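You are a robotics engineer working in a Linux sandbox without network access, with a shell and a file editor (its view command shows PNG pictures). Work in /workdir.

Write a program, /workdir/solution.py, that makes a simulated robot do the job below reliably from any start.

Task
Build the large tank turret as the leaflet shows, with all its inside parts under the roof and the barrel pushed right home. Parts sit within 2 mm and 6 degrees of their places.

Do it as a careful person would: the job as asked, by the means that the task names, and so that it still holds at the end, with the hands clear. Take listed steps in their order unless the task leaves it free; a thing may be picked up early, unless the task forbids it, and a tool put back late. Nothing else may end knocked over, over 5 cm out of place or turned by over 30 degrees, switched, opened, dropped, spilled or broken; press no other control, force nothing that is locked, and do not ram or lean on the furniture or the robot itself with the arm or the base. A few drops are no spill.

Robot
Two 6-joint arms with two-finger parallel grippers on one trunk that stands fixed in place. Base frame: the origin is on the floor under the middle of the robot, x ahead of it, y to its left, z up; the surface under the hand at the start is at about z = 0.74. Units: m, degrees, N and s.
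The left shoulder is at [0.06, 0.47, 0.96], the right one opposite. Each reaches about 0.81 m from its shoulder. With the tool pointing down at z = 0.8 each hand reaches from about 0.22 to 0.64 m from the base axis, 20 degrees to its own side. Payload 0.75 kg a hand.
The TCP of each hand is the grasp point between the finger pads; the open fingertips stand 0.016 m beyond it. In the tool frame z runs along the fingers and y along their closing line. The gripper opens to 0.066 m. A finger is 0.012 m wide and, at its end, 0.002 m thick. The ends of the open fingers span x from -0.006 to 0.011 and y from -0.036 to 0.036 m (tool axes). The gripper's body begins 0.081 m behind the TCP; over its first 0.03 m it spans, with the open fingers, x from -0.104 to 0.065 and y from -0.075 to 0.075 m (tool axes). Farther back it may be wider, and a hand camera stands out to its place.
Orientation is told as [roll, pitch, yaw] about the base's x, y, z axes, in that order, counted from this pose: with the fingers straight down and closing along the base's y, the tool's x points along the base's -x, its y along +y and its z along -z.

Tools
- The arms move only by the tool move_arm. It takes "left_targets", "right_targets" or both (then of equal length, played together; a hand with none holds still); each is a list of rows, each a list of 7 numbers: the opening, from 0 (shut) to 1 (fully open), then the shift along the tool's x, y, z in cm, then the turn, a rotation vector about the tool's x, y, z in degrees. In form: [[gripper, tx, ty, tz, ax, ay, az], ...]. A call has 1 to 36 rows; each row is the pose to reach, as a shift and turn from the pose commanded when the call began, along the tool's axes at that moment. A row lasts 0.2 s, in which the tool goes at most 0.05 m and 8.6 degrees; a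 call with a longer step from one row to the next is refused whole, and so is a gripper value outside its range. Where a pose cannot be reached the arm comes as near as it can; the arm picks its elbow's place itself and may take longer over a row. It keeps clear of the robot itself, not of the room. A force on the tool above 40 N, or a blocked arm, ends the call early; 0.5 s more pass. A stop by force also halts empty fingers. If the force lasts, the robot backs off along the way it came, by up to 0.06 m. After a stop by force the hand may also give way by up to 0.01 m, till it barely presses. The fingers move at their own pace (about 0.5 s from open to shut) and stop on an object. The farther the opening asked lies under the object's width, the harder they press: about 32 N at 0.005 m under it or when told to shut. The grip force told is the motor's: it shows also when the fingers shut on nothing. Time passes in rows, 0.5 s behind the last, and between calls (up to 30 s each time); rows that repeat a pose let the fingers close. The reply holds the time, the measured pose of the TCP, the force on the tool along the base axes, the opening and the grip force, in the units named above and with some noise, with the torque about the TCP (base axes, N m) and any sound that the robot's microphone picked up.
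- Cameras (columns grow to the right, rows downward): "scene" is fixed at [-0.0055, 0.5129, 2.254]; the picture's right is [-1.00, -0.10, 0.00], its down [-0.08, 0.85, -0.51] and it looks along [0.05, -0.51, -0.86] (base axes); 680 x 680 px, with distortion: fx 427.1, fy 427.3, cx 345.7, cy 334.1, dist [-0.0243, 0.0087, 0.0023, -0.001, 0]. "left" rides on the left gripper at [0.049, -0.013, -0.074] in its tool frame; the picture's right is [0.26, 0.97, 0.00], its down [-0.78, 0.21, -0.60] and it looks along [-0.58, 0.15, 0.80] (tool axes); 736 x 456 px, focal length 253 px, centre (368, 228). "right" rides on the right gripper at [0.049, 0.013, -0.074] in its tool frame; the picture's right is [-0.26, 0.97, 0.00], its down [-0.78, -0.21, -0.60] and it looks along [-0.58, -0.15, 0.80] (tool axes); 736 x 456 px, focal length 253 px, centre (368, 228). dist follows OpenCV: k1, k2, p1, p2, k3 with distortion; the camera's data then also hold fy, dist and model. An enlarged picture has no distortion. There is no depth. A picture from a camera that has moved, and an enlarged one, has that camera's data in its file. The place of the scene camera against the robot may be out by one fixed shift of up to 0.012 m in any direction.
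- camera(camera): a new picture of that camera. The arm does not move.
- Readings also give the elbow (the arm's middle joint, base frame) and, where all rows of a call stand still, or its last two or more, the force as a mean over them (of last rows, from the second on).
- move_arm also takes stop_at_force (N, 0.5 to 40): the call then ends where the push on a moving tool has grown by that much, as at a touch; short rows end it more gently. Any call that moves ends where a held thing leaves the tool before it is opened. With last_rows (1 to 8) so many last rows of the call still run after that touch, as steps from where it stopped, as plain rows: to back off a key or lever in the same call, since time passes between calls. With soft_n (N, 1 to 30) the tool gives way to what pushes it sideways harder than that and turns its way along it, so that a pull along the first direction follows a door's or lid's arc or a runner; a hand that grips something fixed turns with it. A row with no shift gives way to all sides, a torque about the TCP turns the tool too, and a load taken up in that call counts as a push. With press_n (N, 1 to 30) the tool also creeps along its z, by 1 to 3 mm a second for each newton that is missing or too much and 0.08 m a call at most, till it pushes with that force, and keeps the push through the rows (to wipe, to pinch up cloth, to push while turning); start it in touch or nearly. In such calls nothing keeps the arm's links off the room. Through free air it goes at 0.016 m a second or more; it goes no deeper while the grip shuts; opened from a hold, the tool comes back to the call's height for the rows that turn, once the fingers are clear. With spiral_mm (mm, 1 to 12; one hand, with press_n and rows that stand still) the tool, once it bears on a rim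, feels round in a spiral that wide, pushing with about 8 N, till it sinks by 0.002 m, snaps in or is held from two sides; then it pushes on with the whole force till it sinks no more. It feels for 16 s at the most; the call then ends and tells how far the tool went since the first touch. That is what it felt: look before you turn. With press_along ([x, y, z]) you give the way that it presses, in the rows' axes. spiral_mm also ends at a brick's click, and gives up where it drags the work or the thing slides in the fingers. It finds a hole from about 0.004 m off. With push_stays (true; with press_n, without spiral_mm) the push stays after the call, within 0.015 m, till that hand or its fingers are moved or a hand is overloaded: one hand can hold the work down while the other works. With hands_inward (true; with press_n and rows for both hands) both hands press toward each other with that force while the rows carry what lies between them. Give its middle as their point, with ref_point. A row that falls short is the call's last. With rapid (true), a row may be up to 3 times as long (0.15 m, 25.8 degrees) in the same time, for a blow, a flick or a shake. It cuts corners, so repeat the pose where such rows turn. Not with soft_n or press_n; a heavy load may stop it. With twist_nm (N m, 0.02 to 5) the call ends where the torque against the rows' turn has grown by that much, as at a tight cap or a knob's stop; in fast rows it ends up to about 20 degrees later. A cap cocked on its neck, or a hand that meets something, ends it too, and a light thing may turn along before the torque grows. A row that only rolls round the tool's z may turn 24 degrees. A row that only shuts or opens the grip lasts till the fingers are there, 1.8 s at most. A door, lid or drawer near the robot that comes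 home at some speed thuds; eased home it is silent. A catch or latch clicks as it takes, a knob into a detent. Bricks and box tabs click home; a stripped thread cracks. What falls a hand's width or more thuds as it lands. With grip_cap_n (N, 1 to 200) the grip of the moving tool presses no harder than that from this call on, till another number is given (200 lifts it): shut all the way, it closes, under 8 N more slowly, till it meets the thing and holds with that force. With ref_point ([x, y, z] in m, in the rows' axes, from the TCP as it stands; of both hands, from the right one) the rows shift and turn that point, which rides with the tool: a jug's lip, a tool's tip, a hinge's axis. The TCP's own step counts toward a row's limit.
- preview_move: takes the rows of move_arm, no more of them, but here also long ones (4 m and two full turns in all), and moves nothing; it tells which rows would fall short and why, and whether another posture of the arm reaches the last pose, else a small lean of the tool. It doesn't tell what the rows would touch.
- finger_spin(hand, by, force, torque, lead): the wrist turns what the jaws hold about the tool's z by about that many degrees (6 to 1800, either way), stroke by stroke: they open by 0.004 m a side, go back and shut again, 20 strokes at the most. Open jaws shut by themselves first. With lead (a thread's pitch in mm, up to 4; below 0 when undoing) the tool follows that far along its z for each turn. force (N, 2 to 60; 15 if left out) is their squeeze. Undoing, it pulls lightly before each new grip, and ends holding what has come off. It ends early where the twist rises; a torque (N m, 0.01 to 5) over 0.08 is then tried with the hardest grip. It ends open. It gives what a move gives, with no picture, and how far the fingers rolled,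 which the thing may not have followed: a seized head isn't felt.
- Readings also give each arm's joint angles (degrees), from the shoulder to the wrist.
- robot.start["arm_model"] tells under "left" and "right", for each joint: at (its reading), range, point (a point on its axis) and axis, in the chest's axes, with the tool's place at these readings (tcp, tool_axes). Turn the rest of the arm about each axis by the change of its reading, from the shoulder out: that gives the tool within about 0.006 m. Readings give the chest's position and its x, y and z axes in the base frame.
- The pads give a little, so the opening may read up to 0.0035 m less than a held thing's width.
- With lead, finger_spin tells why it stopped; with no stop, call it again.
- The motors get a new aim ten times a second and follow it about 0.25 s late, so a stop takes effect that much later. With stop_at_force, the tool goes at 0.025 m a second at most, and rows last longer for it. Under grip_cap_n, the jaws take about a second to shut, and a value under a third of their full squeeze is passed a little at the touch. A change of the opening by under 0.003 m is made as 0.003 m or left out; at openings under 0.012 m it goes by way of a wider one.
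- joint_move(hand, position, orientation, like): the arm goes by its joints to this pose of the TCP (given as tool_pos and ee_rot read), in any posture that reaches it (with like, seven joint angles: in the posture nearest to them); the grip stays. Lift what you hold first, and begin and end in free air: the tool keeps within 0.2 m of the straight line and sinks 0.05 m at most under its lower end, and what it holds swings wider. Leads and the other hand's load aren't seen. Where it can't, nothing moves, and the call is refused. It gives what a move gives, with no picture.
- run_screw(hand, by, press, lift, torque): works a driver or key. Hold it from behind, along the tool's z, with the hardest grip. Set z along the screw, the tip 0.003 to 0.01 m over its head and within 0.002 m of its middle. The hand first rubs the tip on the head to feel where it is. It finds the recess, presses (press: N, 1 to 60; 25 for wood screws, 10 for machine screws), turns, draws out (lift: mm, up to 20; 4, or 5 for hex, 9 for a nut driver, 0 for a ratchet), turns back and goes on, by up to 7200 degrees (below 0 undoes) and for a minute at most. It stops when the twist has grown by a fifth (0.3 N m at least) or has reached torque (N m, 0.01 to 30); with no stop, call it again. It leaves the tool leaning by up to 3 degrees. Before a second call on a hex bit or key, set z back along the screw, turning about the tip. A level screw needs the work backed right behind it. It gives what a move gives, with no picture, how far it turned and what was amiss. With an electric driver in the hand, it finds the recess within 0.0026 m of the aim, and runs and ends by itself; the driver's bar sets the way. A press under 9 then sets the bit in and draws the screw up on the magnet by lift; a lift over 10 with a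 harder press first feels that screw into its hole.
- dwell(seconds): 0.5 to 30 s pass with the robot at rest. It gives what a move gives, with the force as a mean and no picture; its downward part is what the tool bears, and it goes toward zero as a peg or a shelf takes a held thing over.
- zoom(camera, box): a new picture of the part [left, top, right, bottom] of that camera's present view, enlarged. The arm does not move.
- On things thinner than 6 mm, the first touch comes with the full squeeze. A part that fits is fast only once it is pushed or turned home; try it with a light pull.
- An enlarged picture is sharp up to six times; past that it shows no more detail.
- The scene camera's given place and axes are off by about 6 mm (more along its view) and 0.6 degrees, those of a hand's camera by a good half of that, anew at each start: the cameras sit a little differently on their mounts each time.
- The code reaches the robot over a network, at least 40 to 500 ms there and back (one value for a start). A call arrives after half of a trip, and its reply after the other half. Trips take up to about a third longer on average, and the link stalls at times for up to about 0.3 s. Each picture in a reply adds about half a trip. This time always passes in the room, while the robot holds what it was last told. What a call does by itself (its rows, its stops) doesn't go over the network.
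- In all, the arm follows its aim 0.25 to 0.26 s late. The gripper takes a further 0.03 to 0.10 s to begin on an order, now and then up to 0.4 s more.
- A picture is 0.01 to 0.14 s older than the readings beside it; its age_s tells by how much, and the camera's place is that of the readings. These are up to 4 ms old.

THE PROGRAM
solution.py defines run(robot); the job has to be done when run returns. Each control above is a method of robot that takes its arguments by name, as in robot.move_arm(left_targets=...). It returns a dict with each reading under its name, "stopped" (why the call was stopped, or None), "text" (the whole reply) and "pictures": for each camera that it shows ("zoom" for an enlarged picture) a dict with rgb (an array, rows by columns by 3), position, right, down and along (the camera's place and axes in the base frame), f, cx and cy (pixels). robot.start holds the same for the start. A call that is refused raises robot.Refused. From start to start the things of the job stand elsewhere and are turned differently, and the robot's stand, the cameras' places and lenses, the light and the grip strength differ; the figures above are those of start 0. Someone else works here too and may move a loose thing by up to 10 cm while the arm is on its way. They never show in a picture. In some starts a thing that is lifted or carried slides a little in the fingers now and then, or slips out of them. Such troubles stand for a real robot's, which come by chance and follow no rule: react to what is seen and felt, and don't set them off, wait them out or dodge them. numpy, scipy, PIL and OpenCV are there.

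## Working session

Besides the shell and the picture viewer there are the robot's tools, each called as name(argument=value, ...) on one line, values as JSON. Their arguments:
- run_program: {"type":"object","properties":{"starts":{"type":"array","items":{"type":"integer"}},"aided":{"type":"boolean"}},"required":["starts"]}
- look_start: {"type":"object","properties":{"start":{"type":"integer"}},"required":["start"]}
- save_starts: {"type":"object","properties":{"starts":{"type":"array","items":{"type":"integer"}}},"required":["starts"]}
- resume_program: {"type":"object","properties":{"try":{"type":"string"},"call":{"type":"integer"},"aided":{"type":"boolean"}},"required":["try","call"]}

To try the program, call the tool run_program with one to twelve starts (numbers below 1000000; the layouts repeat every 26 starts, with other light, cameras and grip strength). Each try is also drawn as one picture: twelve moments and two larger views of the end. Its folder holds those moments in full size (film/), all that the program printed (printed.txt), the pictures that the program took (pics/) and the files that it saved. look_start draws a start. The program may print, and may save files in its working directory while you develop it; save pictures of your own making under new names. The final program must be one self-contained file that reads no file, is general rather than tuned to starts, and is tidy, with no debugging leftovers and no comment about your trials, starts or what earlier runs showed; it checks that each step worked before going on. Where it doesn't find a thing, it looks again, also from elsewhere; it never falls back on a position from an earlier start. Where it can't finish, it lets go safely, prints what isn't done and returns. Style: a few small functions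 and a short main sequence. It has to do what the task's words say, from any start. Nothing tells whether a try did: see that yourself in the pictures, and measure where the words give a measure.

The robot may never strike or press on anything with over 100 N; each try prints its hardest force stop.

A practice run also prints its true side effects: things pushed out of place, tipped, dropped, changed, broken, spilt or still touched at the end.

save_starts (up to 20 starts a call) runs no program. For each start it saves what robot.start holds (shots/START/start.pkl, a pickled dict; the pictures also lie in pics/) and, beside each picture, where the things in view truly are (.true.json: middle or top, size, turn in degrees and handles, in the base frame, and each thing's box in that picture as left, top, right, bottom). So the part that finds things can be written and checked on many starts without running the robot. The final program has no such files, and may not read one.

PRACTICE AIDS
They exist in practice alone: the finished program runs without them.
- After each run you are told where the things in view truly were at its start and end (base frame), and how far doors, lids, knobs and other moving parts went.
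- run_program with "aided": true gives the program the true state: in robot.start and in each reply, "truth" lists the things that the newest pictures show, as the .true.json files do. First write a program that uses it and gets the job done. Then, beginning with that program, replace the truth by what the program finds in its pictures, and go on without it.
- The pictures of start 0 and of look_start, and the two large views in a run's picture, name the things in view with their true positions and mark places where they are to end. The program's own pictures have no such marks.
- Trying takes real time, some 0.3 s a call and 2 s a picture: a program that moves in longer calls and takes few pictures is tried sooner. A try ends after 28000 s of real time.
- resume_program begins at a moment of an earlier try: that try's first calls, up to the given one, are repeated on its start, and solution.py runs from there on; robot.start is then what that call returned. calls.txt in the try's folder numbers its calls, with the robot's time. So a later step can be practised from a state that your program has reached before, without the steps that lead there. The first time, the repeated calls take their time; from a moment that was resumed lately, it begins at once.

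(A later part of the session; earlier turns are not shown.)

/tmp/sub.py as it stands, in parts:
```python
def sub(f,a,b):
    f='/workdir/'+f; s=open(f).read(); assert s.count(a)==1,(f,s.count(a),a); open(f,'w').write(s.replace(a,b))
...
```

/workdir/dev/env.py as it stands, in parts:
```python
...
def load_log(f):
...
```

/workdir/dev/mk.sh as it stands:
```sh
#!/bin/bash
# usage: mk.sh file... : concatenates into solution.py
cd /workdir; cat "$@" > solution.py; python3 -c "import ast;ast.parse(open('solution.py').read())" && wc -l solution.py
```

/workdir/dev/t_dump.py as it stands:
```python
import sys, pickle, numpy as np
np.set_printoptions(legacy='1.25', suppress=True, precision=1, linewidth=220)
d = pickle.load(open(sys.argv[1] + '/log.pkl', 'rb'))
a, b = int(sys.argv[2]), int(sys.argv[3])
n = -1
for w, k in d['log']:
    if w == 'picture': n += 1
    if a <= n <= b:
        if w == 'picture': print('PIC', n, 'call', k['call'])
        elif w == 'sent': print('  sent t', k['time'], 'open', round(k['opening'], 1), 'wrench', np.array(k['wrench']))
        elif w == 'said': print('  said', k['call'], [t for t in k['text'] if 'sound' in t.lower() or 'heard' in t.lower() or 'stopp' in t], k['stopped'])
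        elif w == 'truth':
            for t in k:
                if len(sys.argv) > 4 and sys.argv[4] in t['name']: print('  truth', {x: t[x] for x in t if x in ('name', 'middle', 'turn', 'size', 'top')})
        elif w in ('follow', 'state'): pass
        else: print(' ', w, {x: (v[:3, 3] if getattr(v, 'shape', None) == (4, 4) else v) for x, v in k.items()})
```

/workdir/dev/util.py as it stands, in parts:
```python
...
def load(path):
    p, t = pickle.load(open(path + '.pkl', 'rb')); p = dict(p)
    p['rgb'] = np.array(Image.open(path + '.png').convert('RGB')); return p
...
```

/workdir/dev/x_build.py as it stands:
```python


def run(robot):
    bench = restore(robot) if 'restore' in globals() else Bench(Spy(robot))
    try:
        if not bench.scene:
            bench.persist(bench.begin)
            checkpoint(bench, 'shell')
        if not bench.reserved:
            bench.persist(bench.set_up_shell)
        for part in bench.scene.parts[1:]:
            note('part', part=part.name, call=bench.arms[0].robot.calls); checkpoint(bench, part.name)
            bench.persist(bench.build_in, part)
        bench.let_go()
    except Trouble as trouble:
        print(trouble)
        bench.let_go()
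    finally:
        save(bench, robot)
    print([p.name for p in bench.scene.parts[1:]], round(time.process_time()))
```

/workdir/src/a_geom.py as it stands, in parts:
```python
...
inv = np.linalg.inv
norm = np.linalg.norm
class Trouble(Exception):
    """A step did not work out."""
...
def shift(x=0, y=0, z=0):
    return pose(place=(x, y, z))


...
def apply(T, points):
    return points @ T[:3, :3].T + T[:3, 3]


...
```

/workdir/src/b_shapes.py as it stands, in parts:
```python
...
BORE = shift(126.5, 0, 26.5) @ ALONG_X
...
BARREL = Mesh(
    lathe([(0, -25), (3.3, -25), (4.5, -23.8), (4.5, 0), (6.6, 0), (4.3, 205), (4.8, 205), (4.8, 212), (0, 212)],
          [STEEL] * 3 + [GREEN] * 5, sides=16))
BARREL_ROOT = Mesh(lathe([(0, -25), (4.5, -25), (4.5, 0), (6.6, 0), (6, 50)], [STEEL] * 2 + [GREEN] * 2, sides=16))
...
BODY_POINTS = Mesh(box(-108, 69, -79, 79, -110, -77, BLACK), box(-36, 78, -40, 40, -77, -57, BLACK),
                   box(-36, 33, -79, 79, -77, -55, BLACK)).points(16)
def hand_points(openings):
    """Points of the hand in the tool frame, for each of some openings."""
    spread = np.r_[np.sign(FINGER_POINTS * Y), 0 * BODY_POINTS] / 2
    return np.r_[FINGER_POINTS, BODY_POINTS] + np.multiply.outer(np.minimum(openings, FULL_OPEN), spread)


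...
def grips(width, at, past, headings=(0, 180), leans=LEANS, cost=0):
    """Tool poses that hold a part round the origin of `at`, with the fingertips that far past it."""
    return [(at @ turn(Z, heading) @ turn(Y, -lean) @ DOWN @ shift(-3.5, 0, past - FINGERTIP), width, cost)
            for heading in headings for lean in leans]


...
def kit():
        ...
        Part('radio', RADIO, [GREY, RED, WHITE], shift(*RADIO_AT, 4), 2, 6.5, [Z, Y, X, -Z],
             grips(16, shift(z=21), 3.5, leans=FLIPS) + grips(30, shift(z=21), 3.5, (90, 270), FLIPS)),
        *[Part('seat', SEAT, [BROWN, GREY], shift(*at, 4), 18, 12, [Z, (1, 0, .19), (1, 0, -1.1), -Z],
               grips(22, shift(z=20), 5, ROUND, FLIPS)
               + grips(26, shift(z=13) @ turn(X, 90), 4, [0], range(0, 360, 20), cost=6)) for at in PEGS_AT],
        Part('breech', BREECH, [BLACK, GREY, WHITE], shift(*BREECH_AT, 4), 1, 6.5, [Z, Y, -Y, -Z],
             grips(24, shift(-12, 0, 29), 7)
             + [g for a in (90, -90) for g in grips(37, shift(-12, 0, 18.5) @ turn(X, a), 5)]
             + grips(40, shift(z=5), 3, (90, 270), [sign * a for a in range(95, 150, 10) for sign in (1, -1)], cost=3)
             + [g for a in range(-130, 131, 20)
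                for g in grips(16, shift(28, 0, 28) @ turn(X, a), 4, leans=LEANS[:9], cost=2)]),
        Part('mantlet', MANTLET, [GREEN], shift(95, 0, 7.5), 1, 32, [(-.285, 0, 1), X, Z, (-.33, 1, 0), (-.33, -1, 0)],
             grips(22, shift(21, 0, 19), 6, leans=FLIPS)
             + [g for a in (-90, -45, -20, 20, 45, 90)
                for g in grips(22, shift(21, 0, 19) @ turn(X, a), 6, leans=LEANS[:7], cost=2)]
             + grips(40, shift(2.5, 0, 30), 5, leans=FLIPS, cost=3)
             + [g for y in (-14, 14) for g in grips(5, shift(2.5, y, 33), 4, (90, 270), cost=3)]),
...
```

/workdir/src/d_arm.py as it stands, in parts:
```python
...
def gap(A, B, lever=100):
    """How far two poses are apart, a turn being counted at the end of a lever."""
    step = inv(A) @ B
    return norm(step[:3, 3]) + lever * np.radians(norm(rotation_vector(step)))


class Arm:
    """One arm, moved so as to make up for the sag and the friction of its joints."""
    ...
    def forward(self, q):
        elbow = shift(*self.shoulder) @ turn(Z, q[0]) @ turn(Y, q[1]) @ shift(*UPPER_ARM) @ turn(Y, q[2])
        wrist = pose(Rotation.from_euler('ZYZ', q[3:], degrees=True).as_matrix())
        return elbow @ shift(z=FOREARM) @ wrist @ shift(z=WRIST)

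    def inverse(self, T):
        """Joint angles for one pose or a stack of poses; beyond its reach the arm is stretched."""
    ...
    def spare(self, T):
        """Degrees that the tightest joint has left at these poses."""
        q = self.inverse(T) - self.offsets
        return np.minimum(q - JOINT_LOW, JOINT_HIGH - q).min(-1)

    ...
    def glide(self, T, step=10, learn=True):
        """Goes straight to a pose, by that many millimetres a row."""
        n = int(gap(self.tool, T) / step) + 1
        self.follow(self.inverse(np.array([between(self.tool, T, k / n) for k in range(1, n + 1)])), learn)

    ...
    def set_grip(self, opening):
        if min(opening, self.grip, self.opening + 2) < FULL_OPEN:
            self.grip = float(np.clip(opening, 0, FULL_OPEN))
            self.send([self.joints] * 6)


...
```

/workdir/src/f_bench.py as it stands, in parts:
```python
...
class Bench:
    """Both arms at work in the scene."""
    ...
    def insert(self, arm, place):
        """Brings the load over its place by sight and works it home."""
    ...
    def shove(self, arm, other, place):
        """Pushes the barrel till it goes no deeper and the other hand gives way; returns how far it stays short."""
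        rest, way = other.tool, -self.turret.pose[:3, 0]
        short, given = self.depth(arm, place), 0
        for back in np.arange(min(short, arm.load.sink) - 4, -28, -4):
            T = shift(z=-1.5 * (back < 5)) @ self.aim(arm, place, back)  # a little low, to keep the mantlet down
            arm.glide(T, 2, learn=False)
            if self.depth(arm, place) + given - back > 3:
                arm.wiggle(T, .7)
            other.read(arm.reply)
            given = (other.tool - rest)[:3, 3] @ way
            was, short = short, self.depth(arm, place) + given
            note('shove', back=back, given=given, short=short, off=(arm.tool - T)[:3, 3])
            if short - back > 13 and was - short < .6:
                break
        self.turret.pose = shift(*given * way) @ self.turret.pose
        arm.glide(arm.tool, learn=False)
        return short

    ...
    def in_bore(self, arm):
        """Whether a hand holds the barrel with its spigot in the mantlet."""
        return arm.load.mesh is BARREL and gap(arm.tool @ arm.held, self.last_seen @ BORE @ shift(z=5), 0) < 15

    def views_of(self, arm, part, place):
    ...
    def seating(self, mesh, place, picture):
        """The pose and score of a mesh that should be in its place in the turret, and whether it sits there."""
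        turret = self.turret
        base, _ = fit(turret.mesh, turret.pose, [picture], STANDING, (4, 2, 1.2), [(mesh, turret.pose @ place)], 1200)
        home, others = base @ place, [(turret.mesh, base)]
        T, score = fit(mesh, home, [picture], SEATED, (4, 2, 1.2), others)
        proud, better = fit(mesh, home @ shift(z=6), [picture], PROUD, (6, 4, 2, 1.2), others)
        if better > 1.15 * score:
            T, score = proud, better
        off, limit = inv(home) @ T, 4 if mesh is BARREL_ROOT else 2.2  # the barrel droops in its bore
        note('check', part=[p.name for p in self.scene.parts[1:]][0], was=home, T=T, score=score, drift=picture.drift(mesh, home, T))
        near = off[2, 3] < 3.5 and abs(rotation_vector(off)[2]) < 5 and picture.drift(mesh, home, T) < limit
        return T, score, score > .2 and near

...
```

```bash
cd /workdir && python3 - <<'E'
import sys; sys.path.insert(0,'/tmp')
from sub import sub
sub('src/f_bench.py', """            arm.glide(T, 2, learn=False)
            if self.depth""", """            if arm.spare(T) < 3.5:
                break
            arm.glide(T, 2, learn=False)
            if self.depth""")
sub('src/f_bench.py', '''        """Whether a hand holds the barrel with its spigot in the mantlet."""
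        return arm.load.mesh is BARREL and gap(arm.tool @ arm.held, self.last_seen @ BORE @ shift(z=5), 0) < 15
''', '''        """Whether a hand holds the barrel with its spigot in the mantlet, which it may have pushed along."""
        x, y, z = (inv(self.last_seen @ BORE) @ arm.tool @ arm.held)[:3, 3]
        return arm.load.mesh is BARREL and np.hypot(x, y) < 14 and -50 < z < 20
''')
sub('src/f_bench.py', """        off, limit = inv(home) @ T, 4 if mesh is BARREL_ROOT else 2.2  # the barrel droops in its bore
""", """        off, (least, limit) = inv(home) @ T, (.33, 4) if mesh is BARREL_ROOT else (.2, 2.2)  # the barrel droops
""")
sub('src/f_bench.py', "return T, score, score > .2 and near", "return T, score, score > least and near")
E
grep -n '.\{121,\}' src/*.py | grep -v "note("; cd dev; python3 t_dump.py ../runs/043_start100 55 66 | grep -v "said [0-9]* \[\] None\|sent t\|nudge" | cut -c1-200; PX=370 python3 multi.py 60 043_100:55,56,57,58,59,60,61,62,63,64,65,66
```

```text
PIC 55 call 248
  pick {'part': 'breech', 'was': array([671.4, 241.5, 752.1]), 'T': array([671.6, 240.5, 752.1]), 'score': 0.4420628146595507, 'grip': array([ 0. , 13.1,  0.1])}
  gripped {'opening': 38.9, 'width': 40, 'miss': array([-13. ,  -2.9,  -6.7])}
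PIC 56 call 259
  sight {'part': 'breech', 'was': array([665.1, 239.5, 762.7]), 'T': array([670.6, 237.6, 758.9]), 'score': 0.1934989934271371, 'opening': 38.9}
PIC 57 call 263
  sight {'part': 'breech', 'was': array([348.6, -21.2, 766.9]), 'T': array([348.6, -21.2, 766.9]), 'score': 0.20120956507771617, 'opening': 38.9}
  push {'lag': -3.3456101039798796, 'off': array([ 1. , -0.2,  3.3]), 'force': [-0.6, 0.1, -3.4]}
  plan {'part': 'breech', 'total': 21.312254318496702}
PIC 58 call 273
  pick {'part': 'breech', 'was': array([349.4, -22.3, 756.4]), 'T': array([357.7, -21.1, 760.1]), 'score': 0.4775701427356374, 'grip': array([-8.5, 11.5, 18.5])}
  gripped {'opening': 36.1, 'width': 37, 'miss': array([0.1, 0.2, 0. ])}
PIC 59 call 279
  sight {'part': 'breech', 'was': array([357.6, -20.6, 777.7]), 'T': array([357.4, -20.9, 778.9]), 'score': 0.6389142843904385, 'opening': 36.1}
PIC 60 call 283
  sight {'part': 'breech', 'was': array([ 474. , -400.2,  771.3]), 'T': array([ 474.1, -400.1,  771.1]), 'score': 0.48311482368092856, 'opening': 36.1}
  push {'lag': 1.744966960773695, 'off': array([ 0.4,  0.3, -1.7]), 'force': [-5.0, -0.8, 0.3]}
  push {'lag': 1.293321201516278, 'off': array([-1.3, -0.6, -1.3]), 'force': [-1.5, 0.2, 3.7]}
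  push {'lag': 1.3835186789717682, 'off': array([-1.7, -0.3, -1.4]), 'force': [-1.3, 0.5, 2.2]}
  plan {'part': 'breech', 'total': 14.72736247428703}
PIC 61 call 296
  pick {'part': 'breech', 'was': array([ 476.7, -399. ,  761.3]), 'T': array([ 477.4, -398.8,  759.4]), 'score': 0.5198959596379066, 'grip': array([31.5,  9.6, 36. ])}
  gripped {'opening': 14.7, 'width': 16, 'miss': array([-4.6,  1.2, -5.3])}
PIC 62 call 306
  sight {'part': 'breech', 'was': array([ 476.1, -398.3,  775.9]), 'T': array([ 475.9, -398.9,  775.8]), 'score': 0.5908434622961931, 'opening': 14.7}
PIC 63 call 310
  sight {'part': 'breech', 'was': array([368.1, -51. , 755.8]), 'T': array([367.9, -51.2, 755.8]), 'score': 0.5749319658296136, 'opening': 14.7}
  push {'lag': 0.9178238980655351, 'off': array([ 0.3, -1.8, -0.9]), 'force': [1.4, 5.9, 0.1]}
  push {'lag': 0.8989653398282371, 'off': array([ 0. , -1.3, -0.9]), 'force': [-1.6, -6.2, 2.1]}
  push {'lag': 0.7120268808217816, 'off': array([-0.3, -1.3, -0.7]), 'force': [-0.9, -1.5, 1.0]}
  plan {'part': 'breech', 'total': 2.233863459245231}
PIC 64 call 323
  pick {'part': 'breech', 'was': array([369.3, -48.4, 748.6]), 'T': array([362.4, -19.3, 748. ]), 'score': 0.4778698198680723, 'grip': array([-6. ,  0. , 37.2])}
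  plan {'part': 'breech', 'total': 2.573028408288049}
PIC 65 call 325
  pick {'part': 'breech', 'was': array([362.4, -19.3, 748. ]), 'T': array([363.6, -20.4, 747.1]), 'score': 0.7452152632400416, 'grip': array([-6. ,  0. , 37.2])}
  gripped {'opening': 23.099999999999998, 'width': 24, 'miss': array([-0.1, -1.2,  0.5])}
PIC 66 call 331
  sight {'part': 'breech', 'was': array([365.8, -20. , 767.4]), 'T': array([365.9, -19.4, 767.4]), 'score': 0.7896041574807122, 'opening': 23.099999999999998}
```

View /workdir/pics/sheet.png

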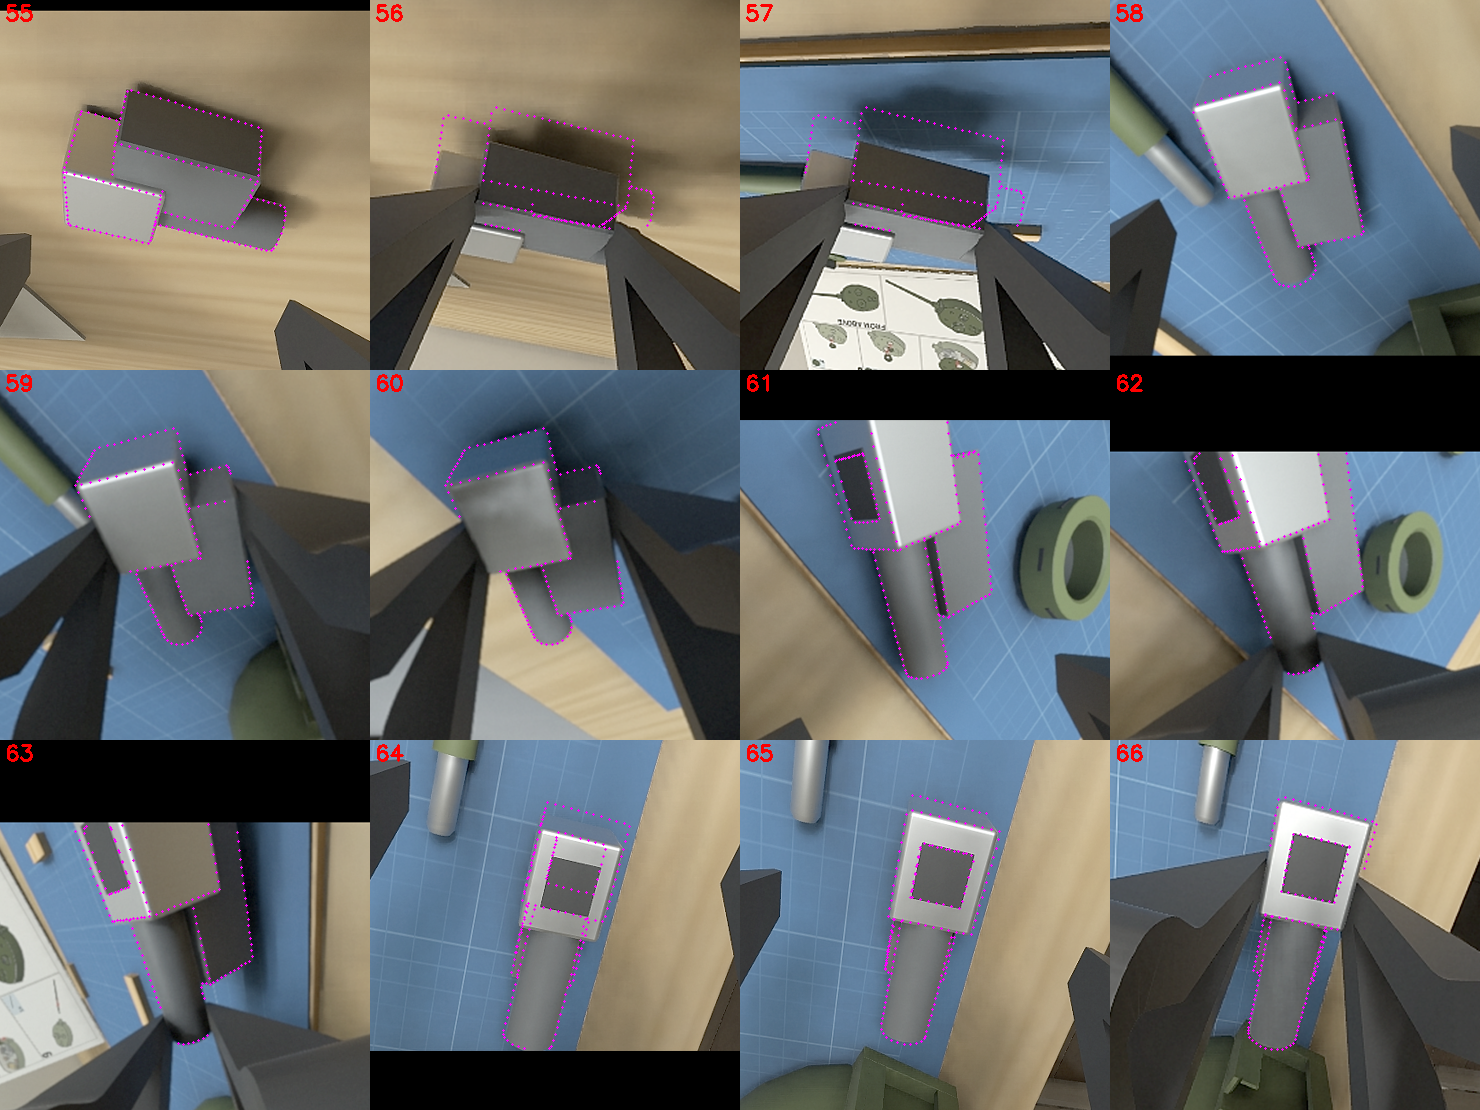

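```bash
cd /workdir/dev && python3 - <<'E'
from env import *
for run, a in (('043_start100', 55), ):
    D = pickle.load(open(f'../runs/{run}/log.pkl', 'rb')); L = D['log']; n = -1
    arms, pics, notes, B = load_log('../runs/' + run); arm = arms[0]
    for w, k in L:
        if w == 'picture': n += 1
        if n == a:
            if w == 'pick': T = k['T'] @ k['grip']; print('grip', T, arm.inverse(T), 'table', B[2, 3] - 8); part = k['T']
            if w == 'sent': P = arm.forward(k['joints']); print('cmd', k['command'].round(1), 'is', k['joints'].round(1), (P - T)[:3, 3], np.array(k['wrench'][:3]), 'lowest', apply(P, hand_points(k['opening']))[:, 2].min().round(1))
            if w == 'nudge': print(k)
print(apply(T, hand_points(50))[:, 2].min(), apply(inv(B), T[:3, 3]))
H = hand_points(50); W = apply(T, H); i = W[:, 2].argsort()[:5]; print(H[i], W[i])
body = apply(T, BODY_POINTS); print('body lowest', body[body[:, 2].argmin()], BODY_POINTS[body[:, 2].argmin()])
print(apply(inv(B), body[body[:, 2].argsort()[:12]]))
E
ls ../runs/043_start100/film
```

```text
grip [[ -0.78   0.32   0.53 671.92]
 [  0.25   0.95  -0.21 240.87]
 [ -0.57  -0.03  -0.82 765.15]
 [  0.     0.     0.     1.  ]] [-20.26  55.28  65.19  -2.06  24.76  -0.36] table 739.8130642117846
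cmd [-20.2  48.2  65.1  -1.8  30.    0.7] is [-20.2  49.9  65.5  -1.9  30.1   0.6] [-0.72  1.28 48.19] [ 1.1 -0.5 -2.1] lowest 794.3
cmd [-20.2  51.8  65.   -2.   26.1  -0.3] is [-20.3  53.6  65.5  -2.5  26.2   0.3] [-0.79 -1.1  14.05] [ 7.9 -1.8 -2.8] lowest 759.8
{'miss': np.float64(1.844516429412731)}
cmd [-20.3  51.8  65.   -1.3  26.2  -1.1] is [-20.3  53.6  65.6  -1.6  26.4  -0.6] [-1.21  0.13 13.94] [-1.   1.3 -2.6] lowest 759.8
{'miss': np.float64(1.423913994107203)}
cmd [-20.4  51.7  65.1  -1.   26.   -1.3] is [-20.3  53.5  65.6  -1.5  25.8  -0.9] [ 0.52 -0.21 15.21] [ 9.2 -3.3 -2.9] lowest 761.1
{'miss': np.float64(0.9959214295371446)}
cmd [-20.3  53.5  64.7  -1.9  24.7  -0.5] is [-20.3  54.3  64.6  -2.3  24.6  -0.5] [ 6.21 -2.61 15.29] [ 3.  -1.7  2.9] lowest 761.0
{'miss': np.float64(10.244017415779712)}
cmd [-20.3  53.6  64.2  -1.8  25.7  -0.6] is [-20.3  54.5  64.   -2.3  25.5  -0.5] [ 6.27 -2.76 15.22] [ 1.7 -1.7  4.4] lowest 760.9
{'miss': np.float64(10.267768186749027)}
cmd [-20.3  54.3  63.5  -1.8  26.7  -0.6] is [-20.3  54.8  63.2  -1.8  26.6  -1.1] [ 6.74 -3.06 15.03] [ 5.7 -1.6  6.5] lowest 760.7
{'miss': np.float64(10.56003796418695)}
cmd [-20.3  54.   66.   -1.6  23.1  -0.7] is [-20.3  54.3  65.2  -2.2  22.9  -0.6] [ 7.5  -3.61 14.85] [ 7.2 -3.1  6.7] lowest 760.6
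{'miss': np.float64(11.278274925560412)}
cmd [-20.4  53.4  65.1  -2.   23.   -0.7] is [-20.5  54.3  65.4  -2.3  23.   -0.8] [ 5.71 -4.55 13.05] [-5.5  1.5  3.3] lowest 759.1
cmd [-20.5  51.2  65.4  -1.9  25.1  -1.1] is [-20.4  52.5  66.2  -2.2  25.3  -1.1] [ 0.77 -2.71 23.41] [-4.   1.  -0.2] lowest 769.3
745.8834117001898 [184.15 287.51  17.34]
[[  8.4   27.    16.5 ]
 [  8.4  -25.1   16.5 ]
 [  8.4  -27.    16.5 ]
 [  3.5   26.05  16.5 ]
 [  3.5   25.1   16.5 ]] [[682.83 264.98 745.88]
 [665.95 215.73 747.68]
 [665.33 213.93 747.75]
 [686.37 262.87 748.71]
 [686.06 261.97 748.74]]
body lowest [593.55 310.08 766.15] [ 78.  40. -57.]
[[105.99 356.96  18.34]
 [101.63 344.37  18.8 ]
 [ 97.27 331.77  19.26]
 [ 92.91 319.18  19.72]
 [ 88.56 306.59  20.18]
 [ 84.2  294.    20.64]
 [ 79.84 281.4   21.1 ]
 [112.3  346.55  25.11]
 [117.15 353.39  26.46]
 [100.7  359.09  26.55]
 [ 91.38 286.11  27.32]
 [ 90.99 277.84  29.22]]
00_0s.png
01_38s.png
02_101s.png
03_171s.png
04_275s.png
05_433s.png
06_604s.png
07_925s.png
08_1087s.png
09_1280s.png
10_1580s.png
11_1780s.png
```

```bash
cd /workdir && python3 - <<'E'
import sys; sys.path.insert(0,'/tmp')
from sub import sub
sub('src/b_shapes.py', "grips(40, shift(z=5), 3, (90, 270), [sign", "grips(40, shift(z=3), 3, (90, 270), [sign")
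E
cd dev && cat > t_miss.py <<'E'
from env import *
import glob
rows = []
for f in sorted(glob.glob('../runs/0[34]*_start*/log.pkl')):
    if int(f.split('/')[2][:3]) < 35: continue
    try: L = pickle.load(open(f, 'rb'))['log']
    except Exception: continue
    n = -1
    for w, k in L:
        if w == 'picture': n += 1
        if w == 'pick': p = k
        if w == 'gripped': rows.append((norm(k['miss'][:3, 3]), f.split('/')[2], n, p['part'], k['width'], k['miss'][:3, 3].round(1), round(float(np.degrees(np.arccos(-(p['T'] @ p['grip'])[2, 2]))))))
print(len(rows), np.quantile([r[0] for r in rows], [.5, .9, .99]))
for r in sorted(rows, key=lambda r: -r[0])[:25]: print(*r[1:])
E
python3 t_miss.py
```

```text
1529 [1.07 1.94 4.49]
039_start74 58 breech 40 [-14.   -2.1  -7.3] 35
043_start100 55 breech 40 [-13.   -2.9  -6.7] 35
039_start74 61 breech 40 [-12.2  -2.1  -7.5] 35
035_start48 59 breech 40 [-12.5  -2.   -6.5] 35
043_start101 32 shell 6 [ 5.4  1.3 -6.9] 18
043_start97 98 small hatch 5 [-5.2 -1.1 -6.3] 16
039_start75 32 shell 6 [-5.6  0.3  5. ] 18
038_start64 32 shell 6 [ 4.9 -0.7 -5.4] 35
043_start100 61 breech 16 [-4.6  1.2 -5.3] 40
036_start31 83 small hatch 5 [-2.6  2.9 -5.1] 14
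036_start49 90 small hatch 5 [-3.6  1.3 -4.8] 20
036_start38 77 small hatch 5 [-3.2 -1.3 -4.5] 38
035_start35 45 seat 22 [ 1.9 -0.2 -4.4] 8
039_start80 74 small hatch 5 [ 3.7  2.  -2. ] 8
040_start82 95 wide hatch 13 [-3.7  0.  -2.8] 16
037_start52 35 shell 6 [ 3.9  1.8 -1.5] 44
039_start78 83 small hatch 5 [ 3.2  0.9 -2.7] 16
040_start91 78 small hatch 5 [ 1.5 -3.2 -2.5] 8
037_start57 83 small hatch 5 [-1.8  2.6 -2.7] 13
036_start43 78 small hatch 5 [ 2.3  3.2 -1.3] 29
035_start48 68 breech 16 [ 2.2  2.4 -2.4] 40
038_start60 86 small hatch 5 [-3.  -1.7 -1.9] 16
035_start34 93 small hatch 5 [-2.6 -0.5 -2.9] 16
043_start100 32 shell 6 [-2.2  1.1  3. ] 20
036_start41 77 small hatch 5 [ 1.8 -1.1 -3. ] 8
```

```bash
cd /workdir/dev && cat > t_grip.py <<'E'
from env import *
for spec in sys.argv[1:]:
    run, a = spec.split(':'); a = int(a); run = run.replace('_', '_start')
    D = pickle.load(open(f'../runs/{run}/log.pkl', 'rb')); L = D['log']; n = -1
    arms, pics, notes, B = load_log('../runs/' + run); arm = pics[a].arm; T = None
    print(run)
    for w, k in L:
        if w == 'picture': n += 1
        if n == a:
            if w == 'pick': T = k['T'] @ k['grip']; print(' ', k['part'], arm.side, 'q', arm.inverse(T).round(), 'spare', arm.spare(T).round(1))
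            if w == 'sent' and T is not None: P = arm.forward(k['joints']); print('  cmd-is', (k['command'] - k['sag'] - k['joints']).round(1), 'off', (P - T)[:3, 3].round(1), np.array(k['wrench'][:3]), round(k['opening'], 1))
E
python3 t_grip.py 043_101:32 039_75:32 043_97:98 036_31:83
```

```text
043_start101
  shell left q [-44.  58.  48.  19.  69. 131.] spare 8.8
  cmd-is [ 0.   0.3 -0.2  0.2 -0.   0.1] off [-1.4 -9.3 45. ] [-5.8  6.7 -1. ] 21.7
  cmd-is [-0.1  0.1 -0.8  0.2  0.5 -0.2] off [-1.2 -0.6 10.7] [-0.3  1.3 -2. ] 21.7
  cmd-is [ 0.  -0.   0.1  0.2  0.2 -0. ] off [ 0.  -3.3 13.9] [-1.4  1.8 -1.6] 21.7
  cmd-is [ 0.   0.   0.4  0.1 -0.3 -0.1] off [ 0.4 -2.9 16.5] [-8.7  8.6 -0.3] 21.7
  cmd-is [-0.   0.1  0.5  0.1 -0.2  0.1] off [ 1.4 -3.3 17. ] [-10.    9.7   0.6] 21.7
  cmd-is [ 0.  -0.4  0.5  0.  -0.3 -0. ] off [ 0.3 -2.2 12.5] [-6.7  6.5 -0.4] 21.7
  cmd-is [ 0.1 -0.   0.6  0.1 -0.2  0. ] off [ 0.9 -2.2  2.8] [-0.5  0.8 -1.5] 21.7
  cmd-is [ 0.   0.2  0.1  0.1 -0.1 -0. ] off [ 0.4 -1.   2.7] [-5.5  4.3 -0.9] 21.7
  cmd-is [-0.  -0.5  0.5  0.1  0.2 -0. ] off [ 1.  -1.4 -3. ] [ 13.1 -12.5  -3.2] 21.7
  cmd-is [-0.   0.3  0.5  0.2  0.2 -0. ] off [ 2.2 -3.   5.5] [ 8.9 -8.9 -0.4] 21.7
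  cmd-is [-0.1  0.1  0.3 -0.1 -0.3  0.1] off [ 3.2 -2.4  7.8] [ 2.2 -0.9 -0.9] 5.3
  cmd-is [-0.1 -0.7  0.4  0.5  0.3 -0.4] off [ 3.1 -3.5 21.9] [ 16.8 -14.7  -3.8] 5.3
039_start75
  shell left q [-44.  59.  47.  19.  69. 131.] spare 8.5
  cmd-is [-0.   0.1 -0.3  0.3  0.2 -0.1] off [ -0.5 -10.3  48.7] [ 7.  -5.9 -1.9] 21.6
  cmd-is [ 0.  -0.3  0.4  0.2 -0.5 -0.3] off [-1.2 -2.2 12.6] [ 1.9 -1.1 -1.3] 21.6
  cmd-is [ 0.   0.  -0.7  0.1  0.5  0.2] off [-1.5 -1.7  9.7] [ 11.9 -11.4  -2.1] 21.6
  cmd-is [-0.   0.3 -1.1  0.1  0.5 -0.1] off [-2.  -0.6 11.7] [ 11.7 -10.5  -2.4] 21.6
  cmd-is [ 0.   0.1 -0.9  0.   0.1 -0. ] off [-2.8  0.1 10.3] [-4.9  4.5 -0.9] 21.6
  cmd-is [ 0.1 -0.2 -0.3  0.2  0.3 -0.1] off [-1.5 -0.2 -3.6] [ 7.  -7.6 -2.2] 21.6
  cmd-is [ 0.   0.1 -0.3 -0.1 -0.4  0.2] off [-1.5  1.7 -0.4] [-5.   5.8 -0.4] 21.6
  cmd-is [-0.  -0.  -0.3  0.2  0.1 -0. ] off [-1.2  0.4 -2.1] [ 4.8 -3.7  0.2] 21.6
  cmd-is [ 0.  -0.3 -0.8  0.1  0.1 -0. ] off [-3.5  2.9 -6.5] [ 0.6 -0.9 -2.7] 21.6
  cmd-is [0.1 0.  0.  0.2 0.3 0. ] off [-4.   0.6 -6.3] [ 4.5 -5.9 -0.4] 7.7
  cmd-is [-0.1 -0.2 -1.   0.1  0.8  0.2] off [-5.9  2.4  6.5] [ 6.2 -6.4 -3.4] 7.3
043_start97
  small hatch left q [-56.  60.  48.   4.  57. -12.] spare 6.9
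  cmd-is [ 0.  -0.  -0.5  0.1  0.7 -0. ] off [-2.5  0.4 44. ] [ 6.2 -7.8  0.1] 20.6
  cmd-is [-0.  -0.  -0.1  0.1  0.   0.1] off [-0.4  0.4 13.1] [-3.   5.3  0.4] 20.6
  cmd-is [ 0.  -0.   0.5 -0.  -0.6  0. ] off [ 0.3 -0.1  2.1] [-9.5 12.7  2.6] 20.6
  cmd-is [-0.  -0.6  1.1  0.2 -0.4 -0.1] off [ 1.1 -1.5 -0.1] [ 4.5 -8.  -0.8] 20.6
  cmd-is [ 0.  -0.1  0.9 -0.  -0.6  0. ] off [ 1.4 -1.6  2.9] [ 1.9 -1.8  0. ] 20.6
  cmd-is [-0.   0.1  0.9  0.  -0.6 -0. ] off [ 1.7 -1.7  5.8] [-4.7  7.3  2.8] 20.6
  cmd-is [ 0.  -0.   0.4  0.3 -0.2  0.1] off [ 1.6 -3.1  7.5] [ 0.9 -1.   0.4] 3.8
  cmd-is [ 0.  -1.   1.3  0.1 -0.3  0.1] off [ 2.4 -4.7 23.6] [ 5.5 -8.  -1.5] 3.8
036_start31
  small hatch right q [ 50.  25. 120. -24.  36.  42.] spare 20.7
  cmd-is [-0.  -0.   0.1  0.   0.2 -0.1] off [-4.2  8.4 49.7] [-0.1  1.2  0. ] 21.4
  cmd-is [ 0.   0.   0.1 -0.3  0.4  0.1] off [-0.6  4.5 14. ] [-1.  -2.  -0.2] 21.4
  cmd-is [-0.  -0.   0.   0.  -0.1 -0. ] off [-1.3  2.6 14.1] [-1.8 -3.3 -0.4] 21.4
  cmd-is [-0.2  0.5  0.4 -0.2 -0.6  0.1] off [0.8 2.8 4.2] [-4.9 -2.7  9.1] 21.4
  cmd-is [-0.2  0.7  0.2 -0.2 -0.3  0.2] off [0.9 3.2 4.1] [-6.8 -5.2  9. ] 21.4
  cmd-is [-0.3  0.5  0.3 -0.  -0.4  0.1] off [0.8 3.  4.3] [-6.  -3.4  9.3] 21.4
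  cmd-is [-0.3  0.5  0.4 -0.3 -0.5  0.5] off [0.6 3.3 4.2] [-4.8 -3.5 10.3] 21.4
  cmd-is [-0.2  0.   0.   0.1 -0.  -0.3] off [0.  4.5 4.6] [-3.8 -1.9  3.8] 3.8
  cmd-is [ 0.  -0.6  0.3 -0.2  0.   0.2] off [-0.1  5.  21.9] [-2.1 -1.  -0.9] 3.8
```

```bash
cd /workdir && cat > dev/x_drop.py <<'E'


_fly, _follow2, _run = Bench.fly, Arm.follow, run
DROPS = {}


def _dropping_fly(self, arm, T):
    arm.cut = DROPS.pop(arm.load.name, None) if arm.load else None
    try:
        _fly(self, arm, T)
    finally:
        arm.cut = None


def _dropping_follow(self, path, learn=True):
    share = getattr(self, 'cut', None)
    if share is None or not learn:
        return _follow2(self, path, learn)
    self.cut = None
    _follow2(self, path[:int(share * len(path)) + 1], False)
    print('DROP', self.load.name, round(share, 2), (self.tool @ self.held)[:3, 3])
    self.set_grip(self.opening + 6); self.set_grip(0)
    raise Trouble('dropped on purpose')


Bench.fly, Arm.follow = _dropping_fly, _dropping_follow


def run(robot):
    rng = np.random.default_rng(int(abs(sum(robot.start['left_tool_pos']) + robot.start['pictures']['left']['rgb'].mean()) * 1e5))
    for name in ['shell', 'roof', *rng.choice(['rack', 'radio', 'seat', 'breech', 'mantlet', 'small hatch', 'cupola', 'wide hatch', 'barrel'], 1)]:
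        DROPS[str(name)] = rng.uniform(.15, 1.1)
    _run(robot)
E
dev/mk.sh src/*.py dev/logger.py dev/x_build.py dev/x_drop.py
```

```text
1678 solution.py
```

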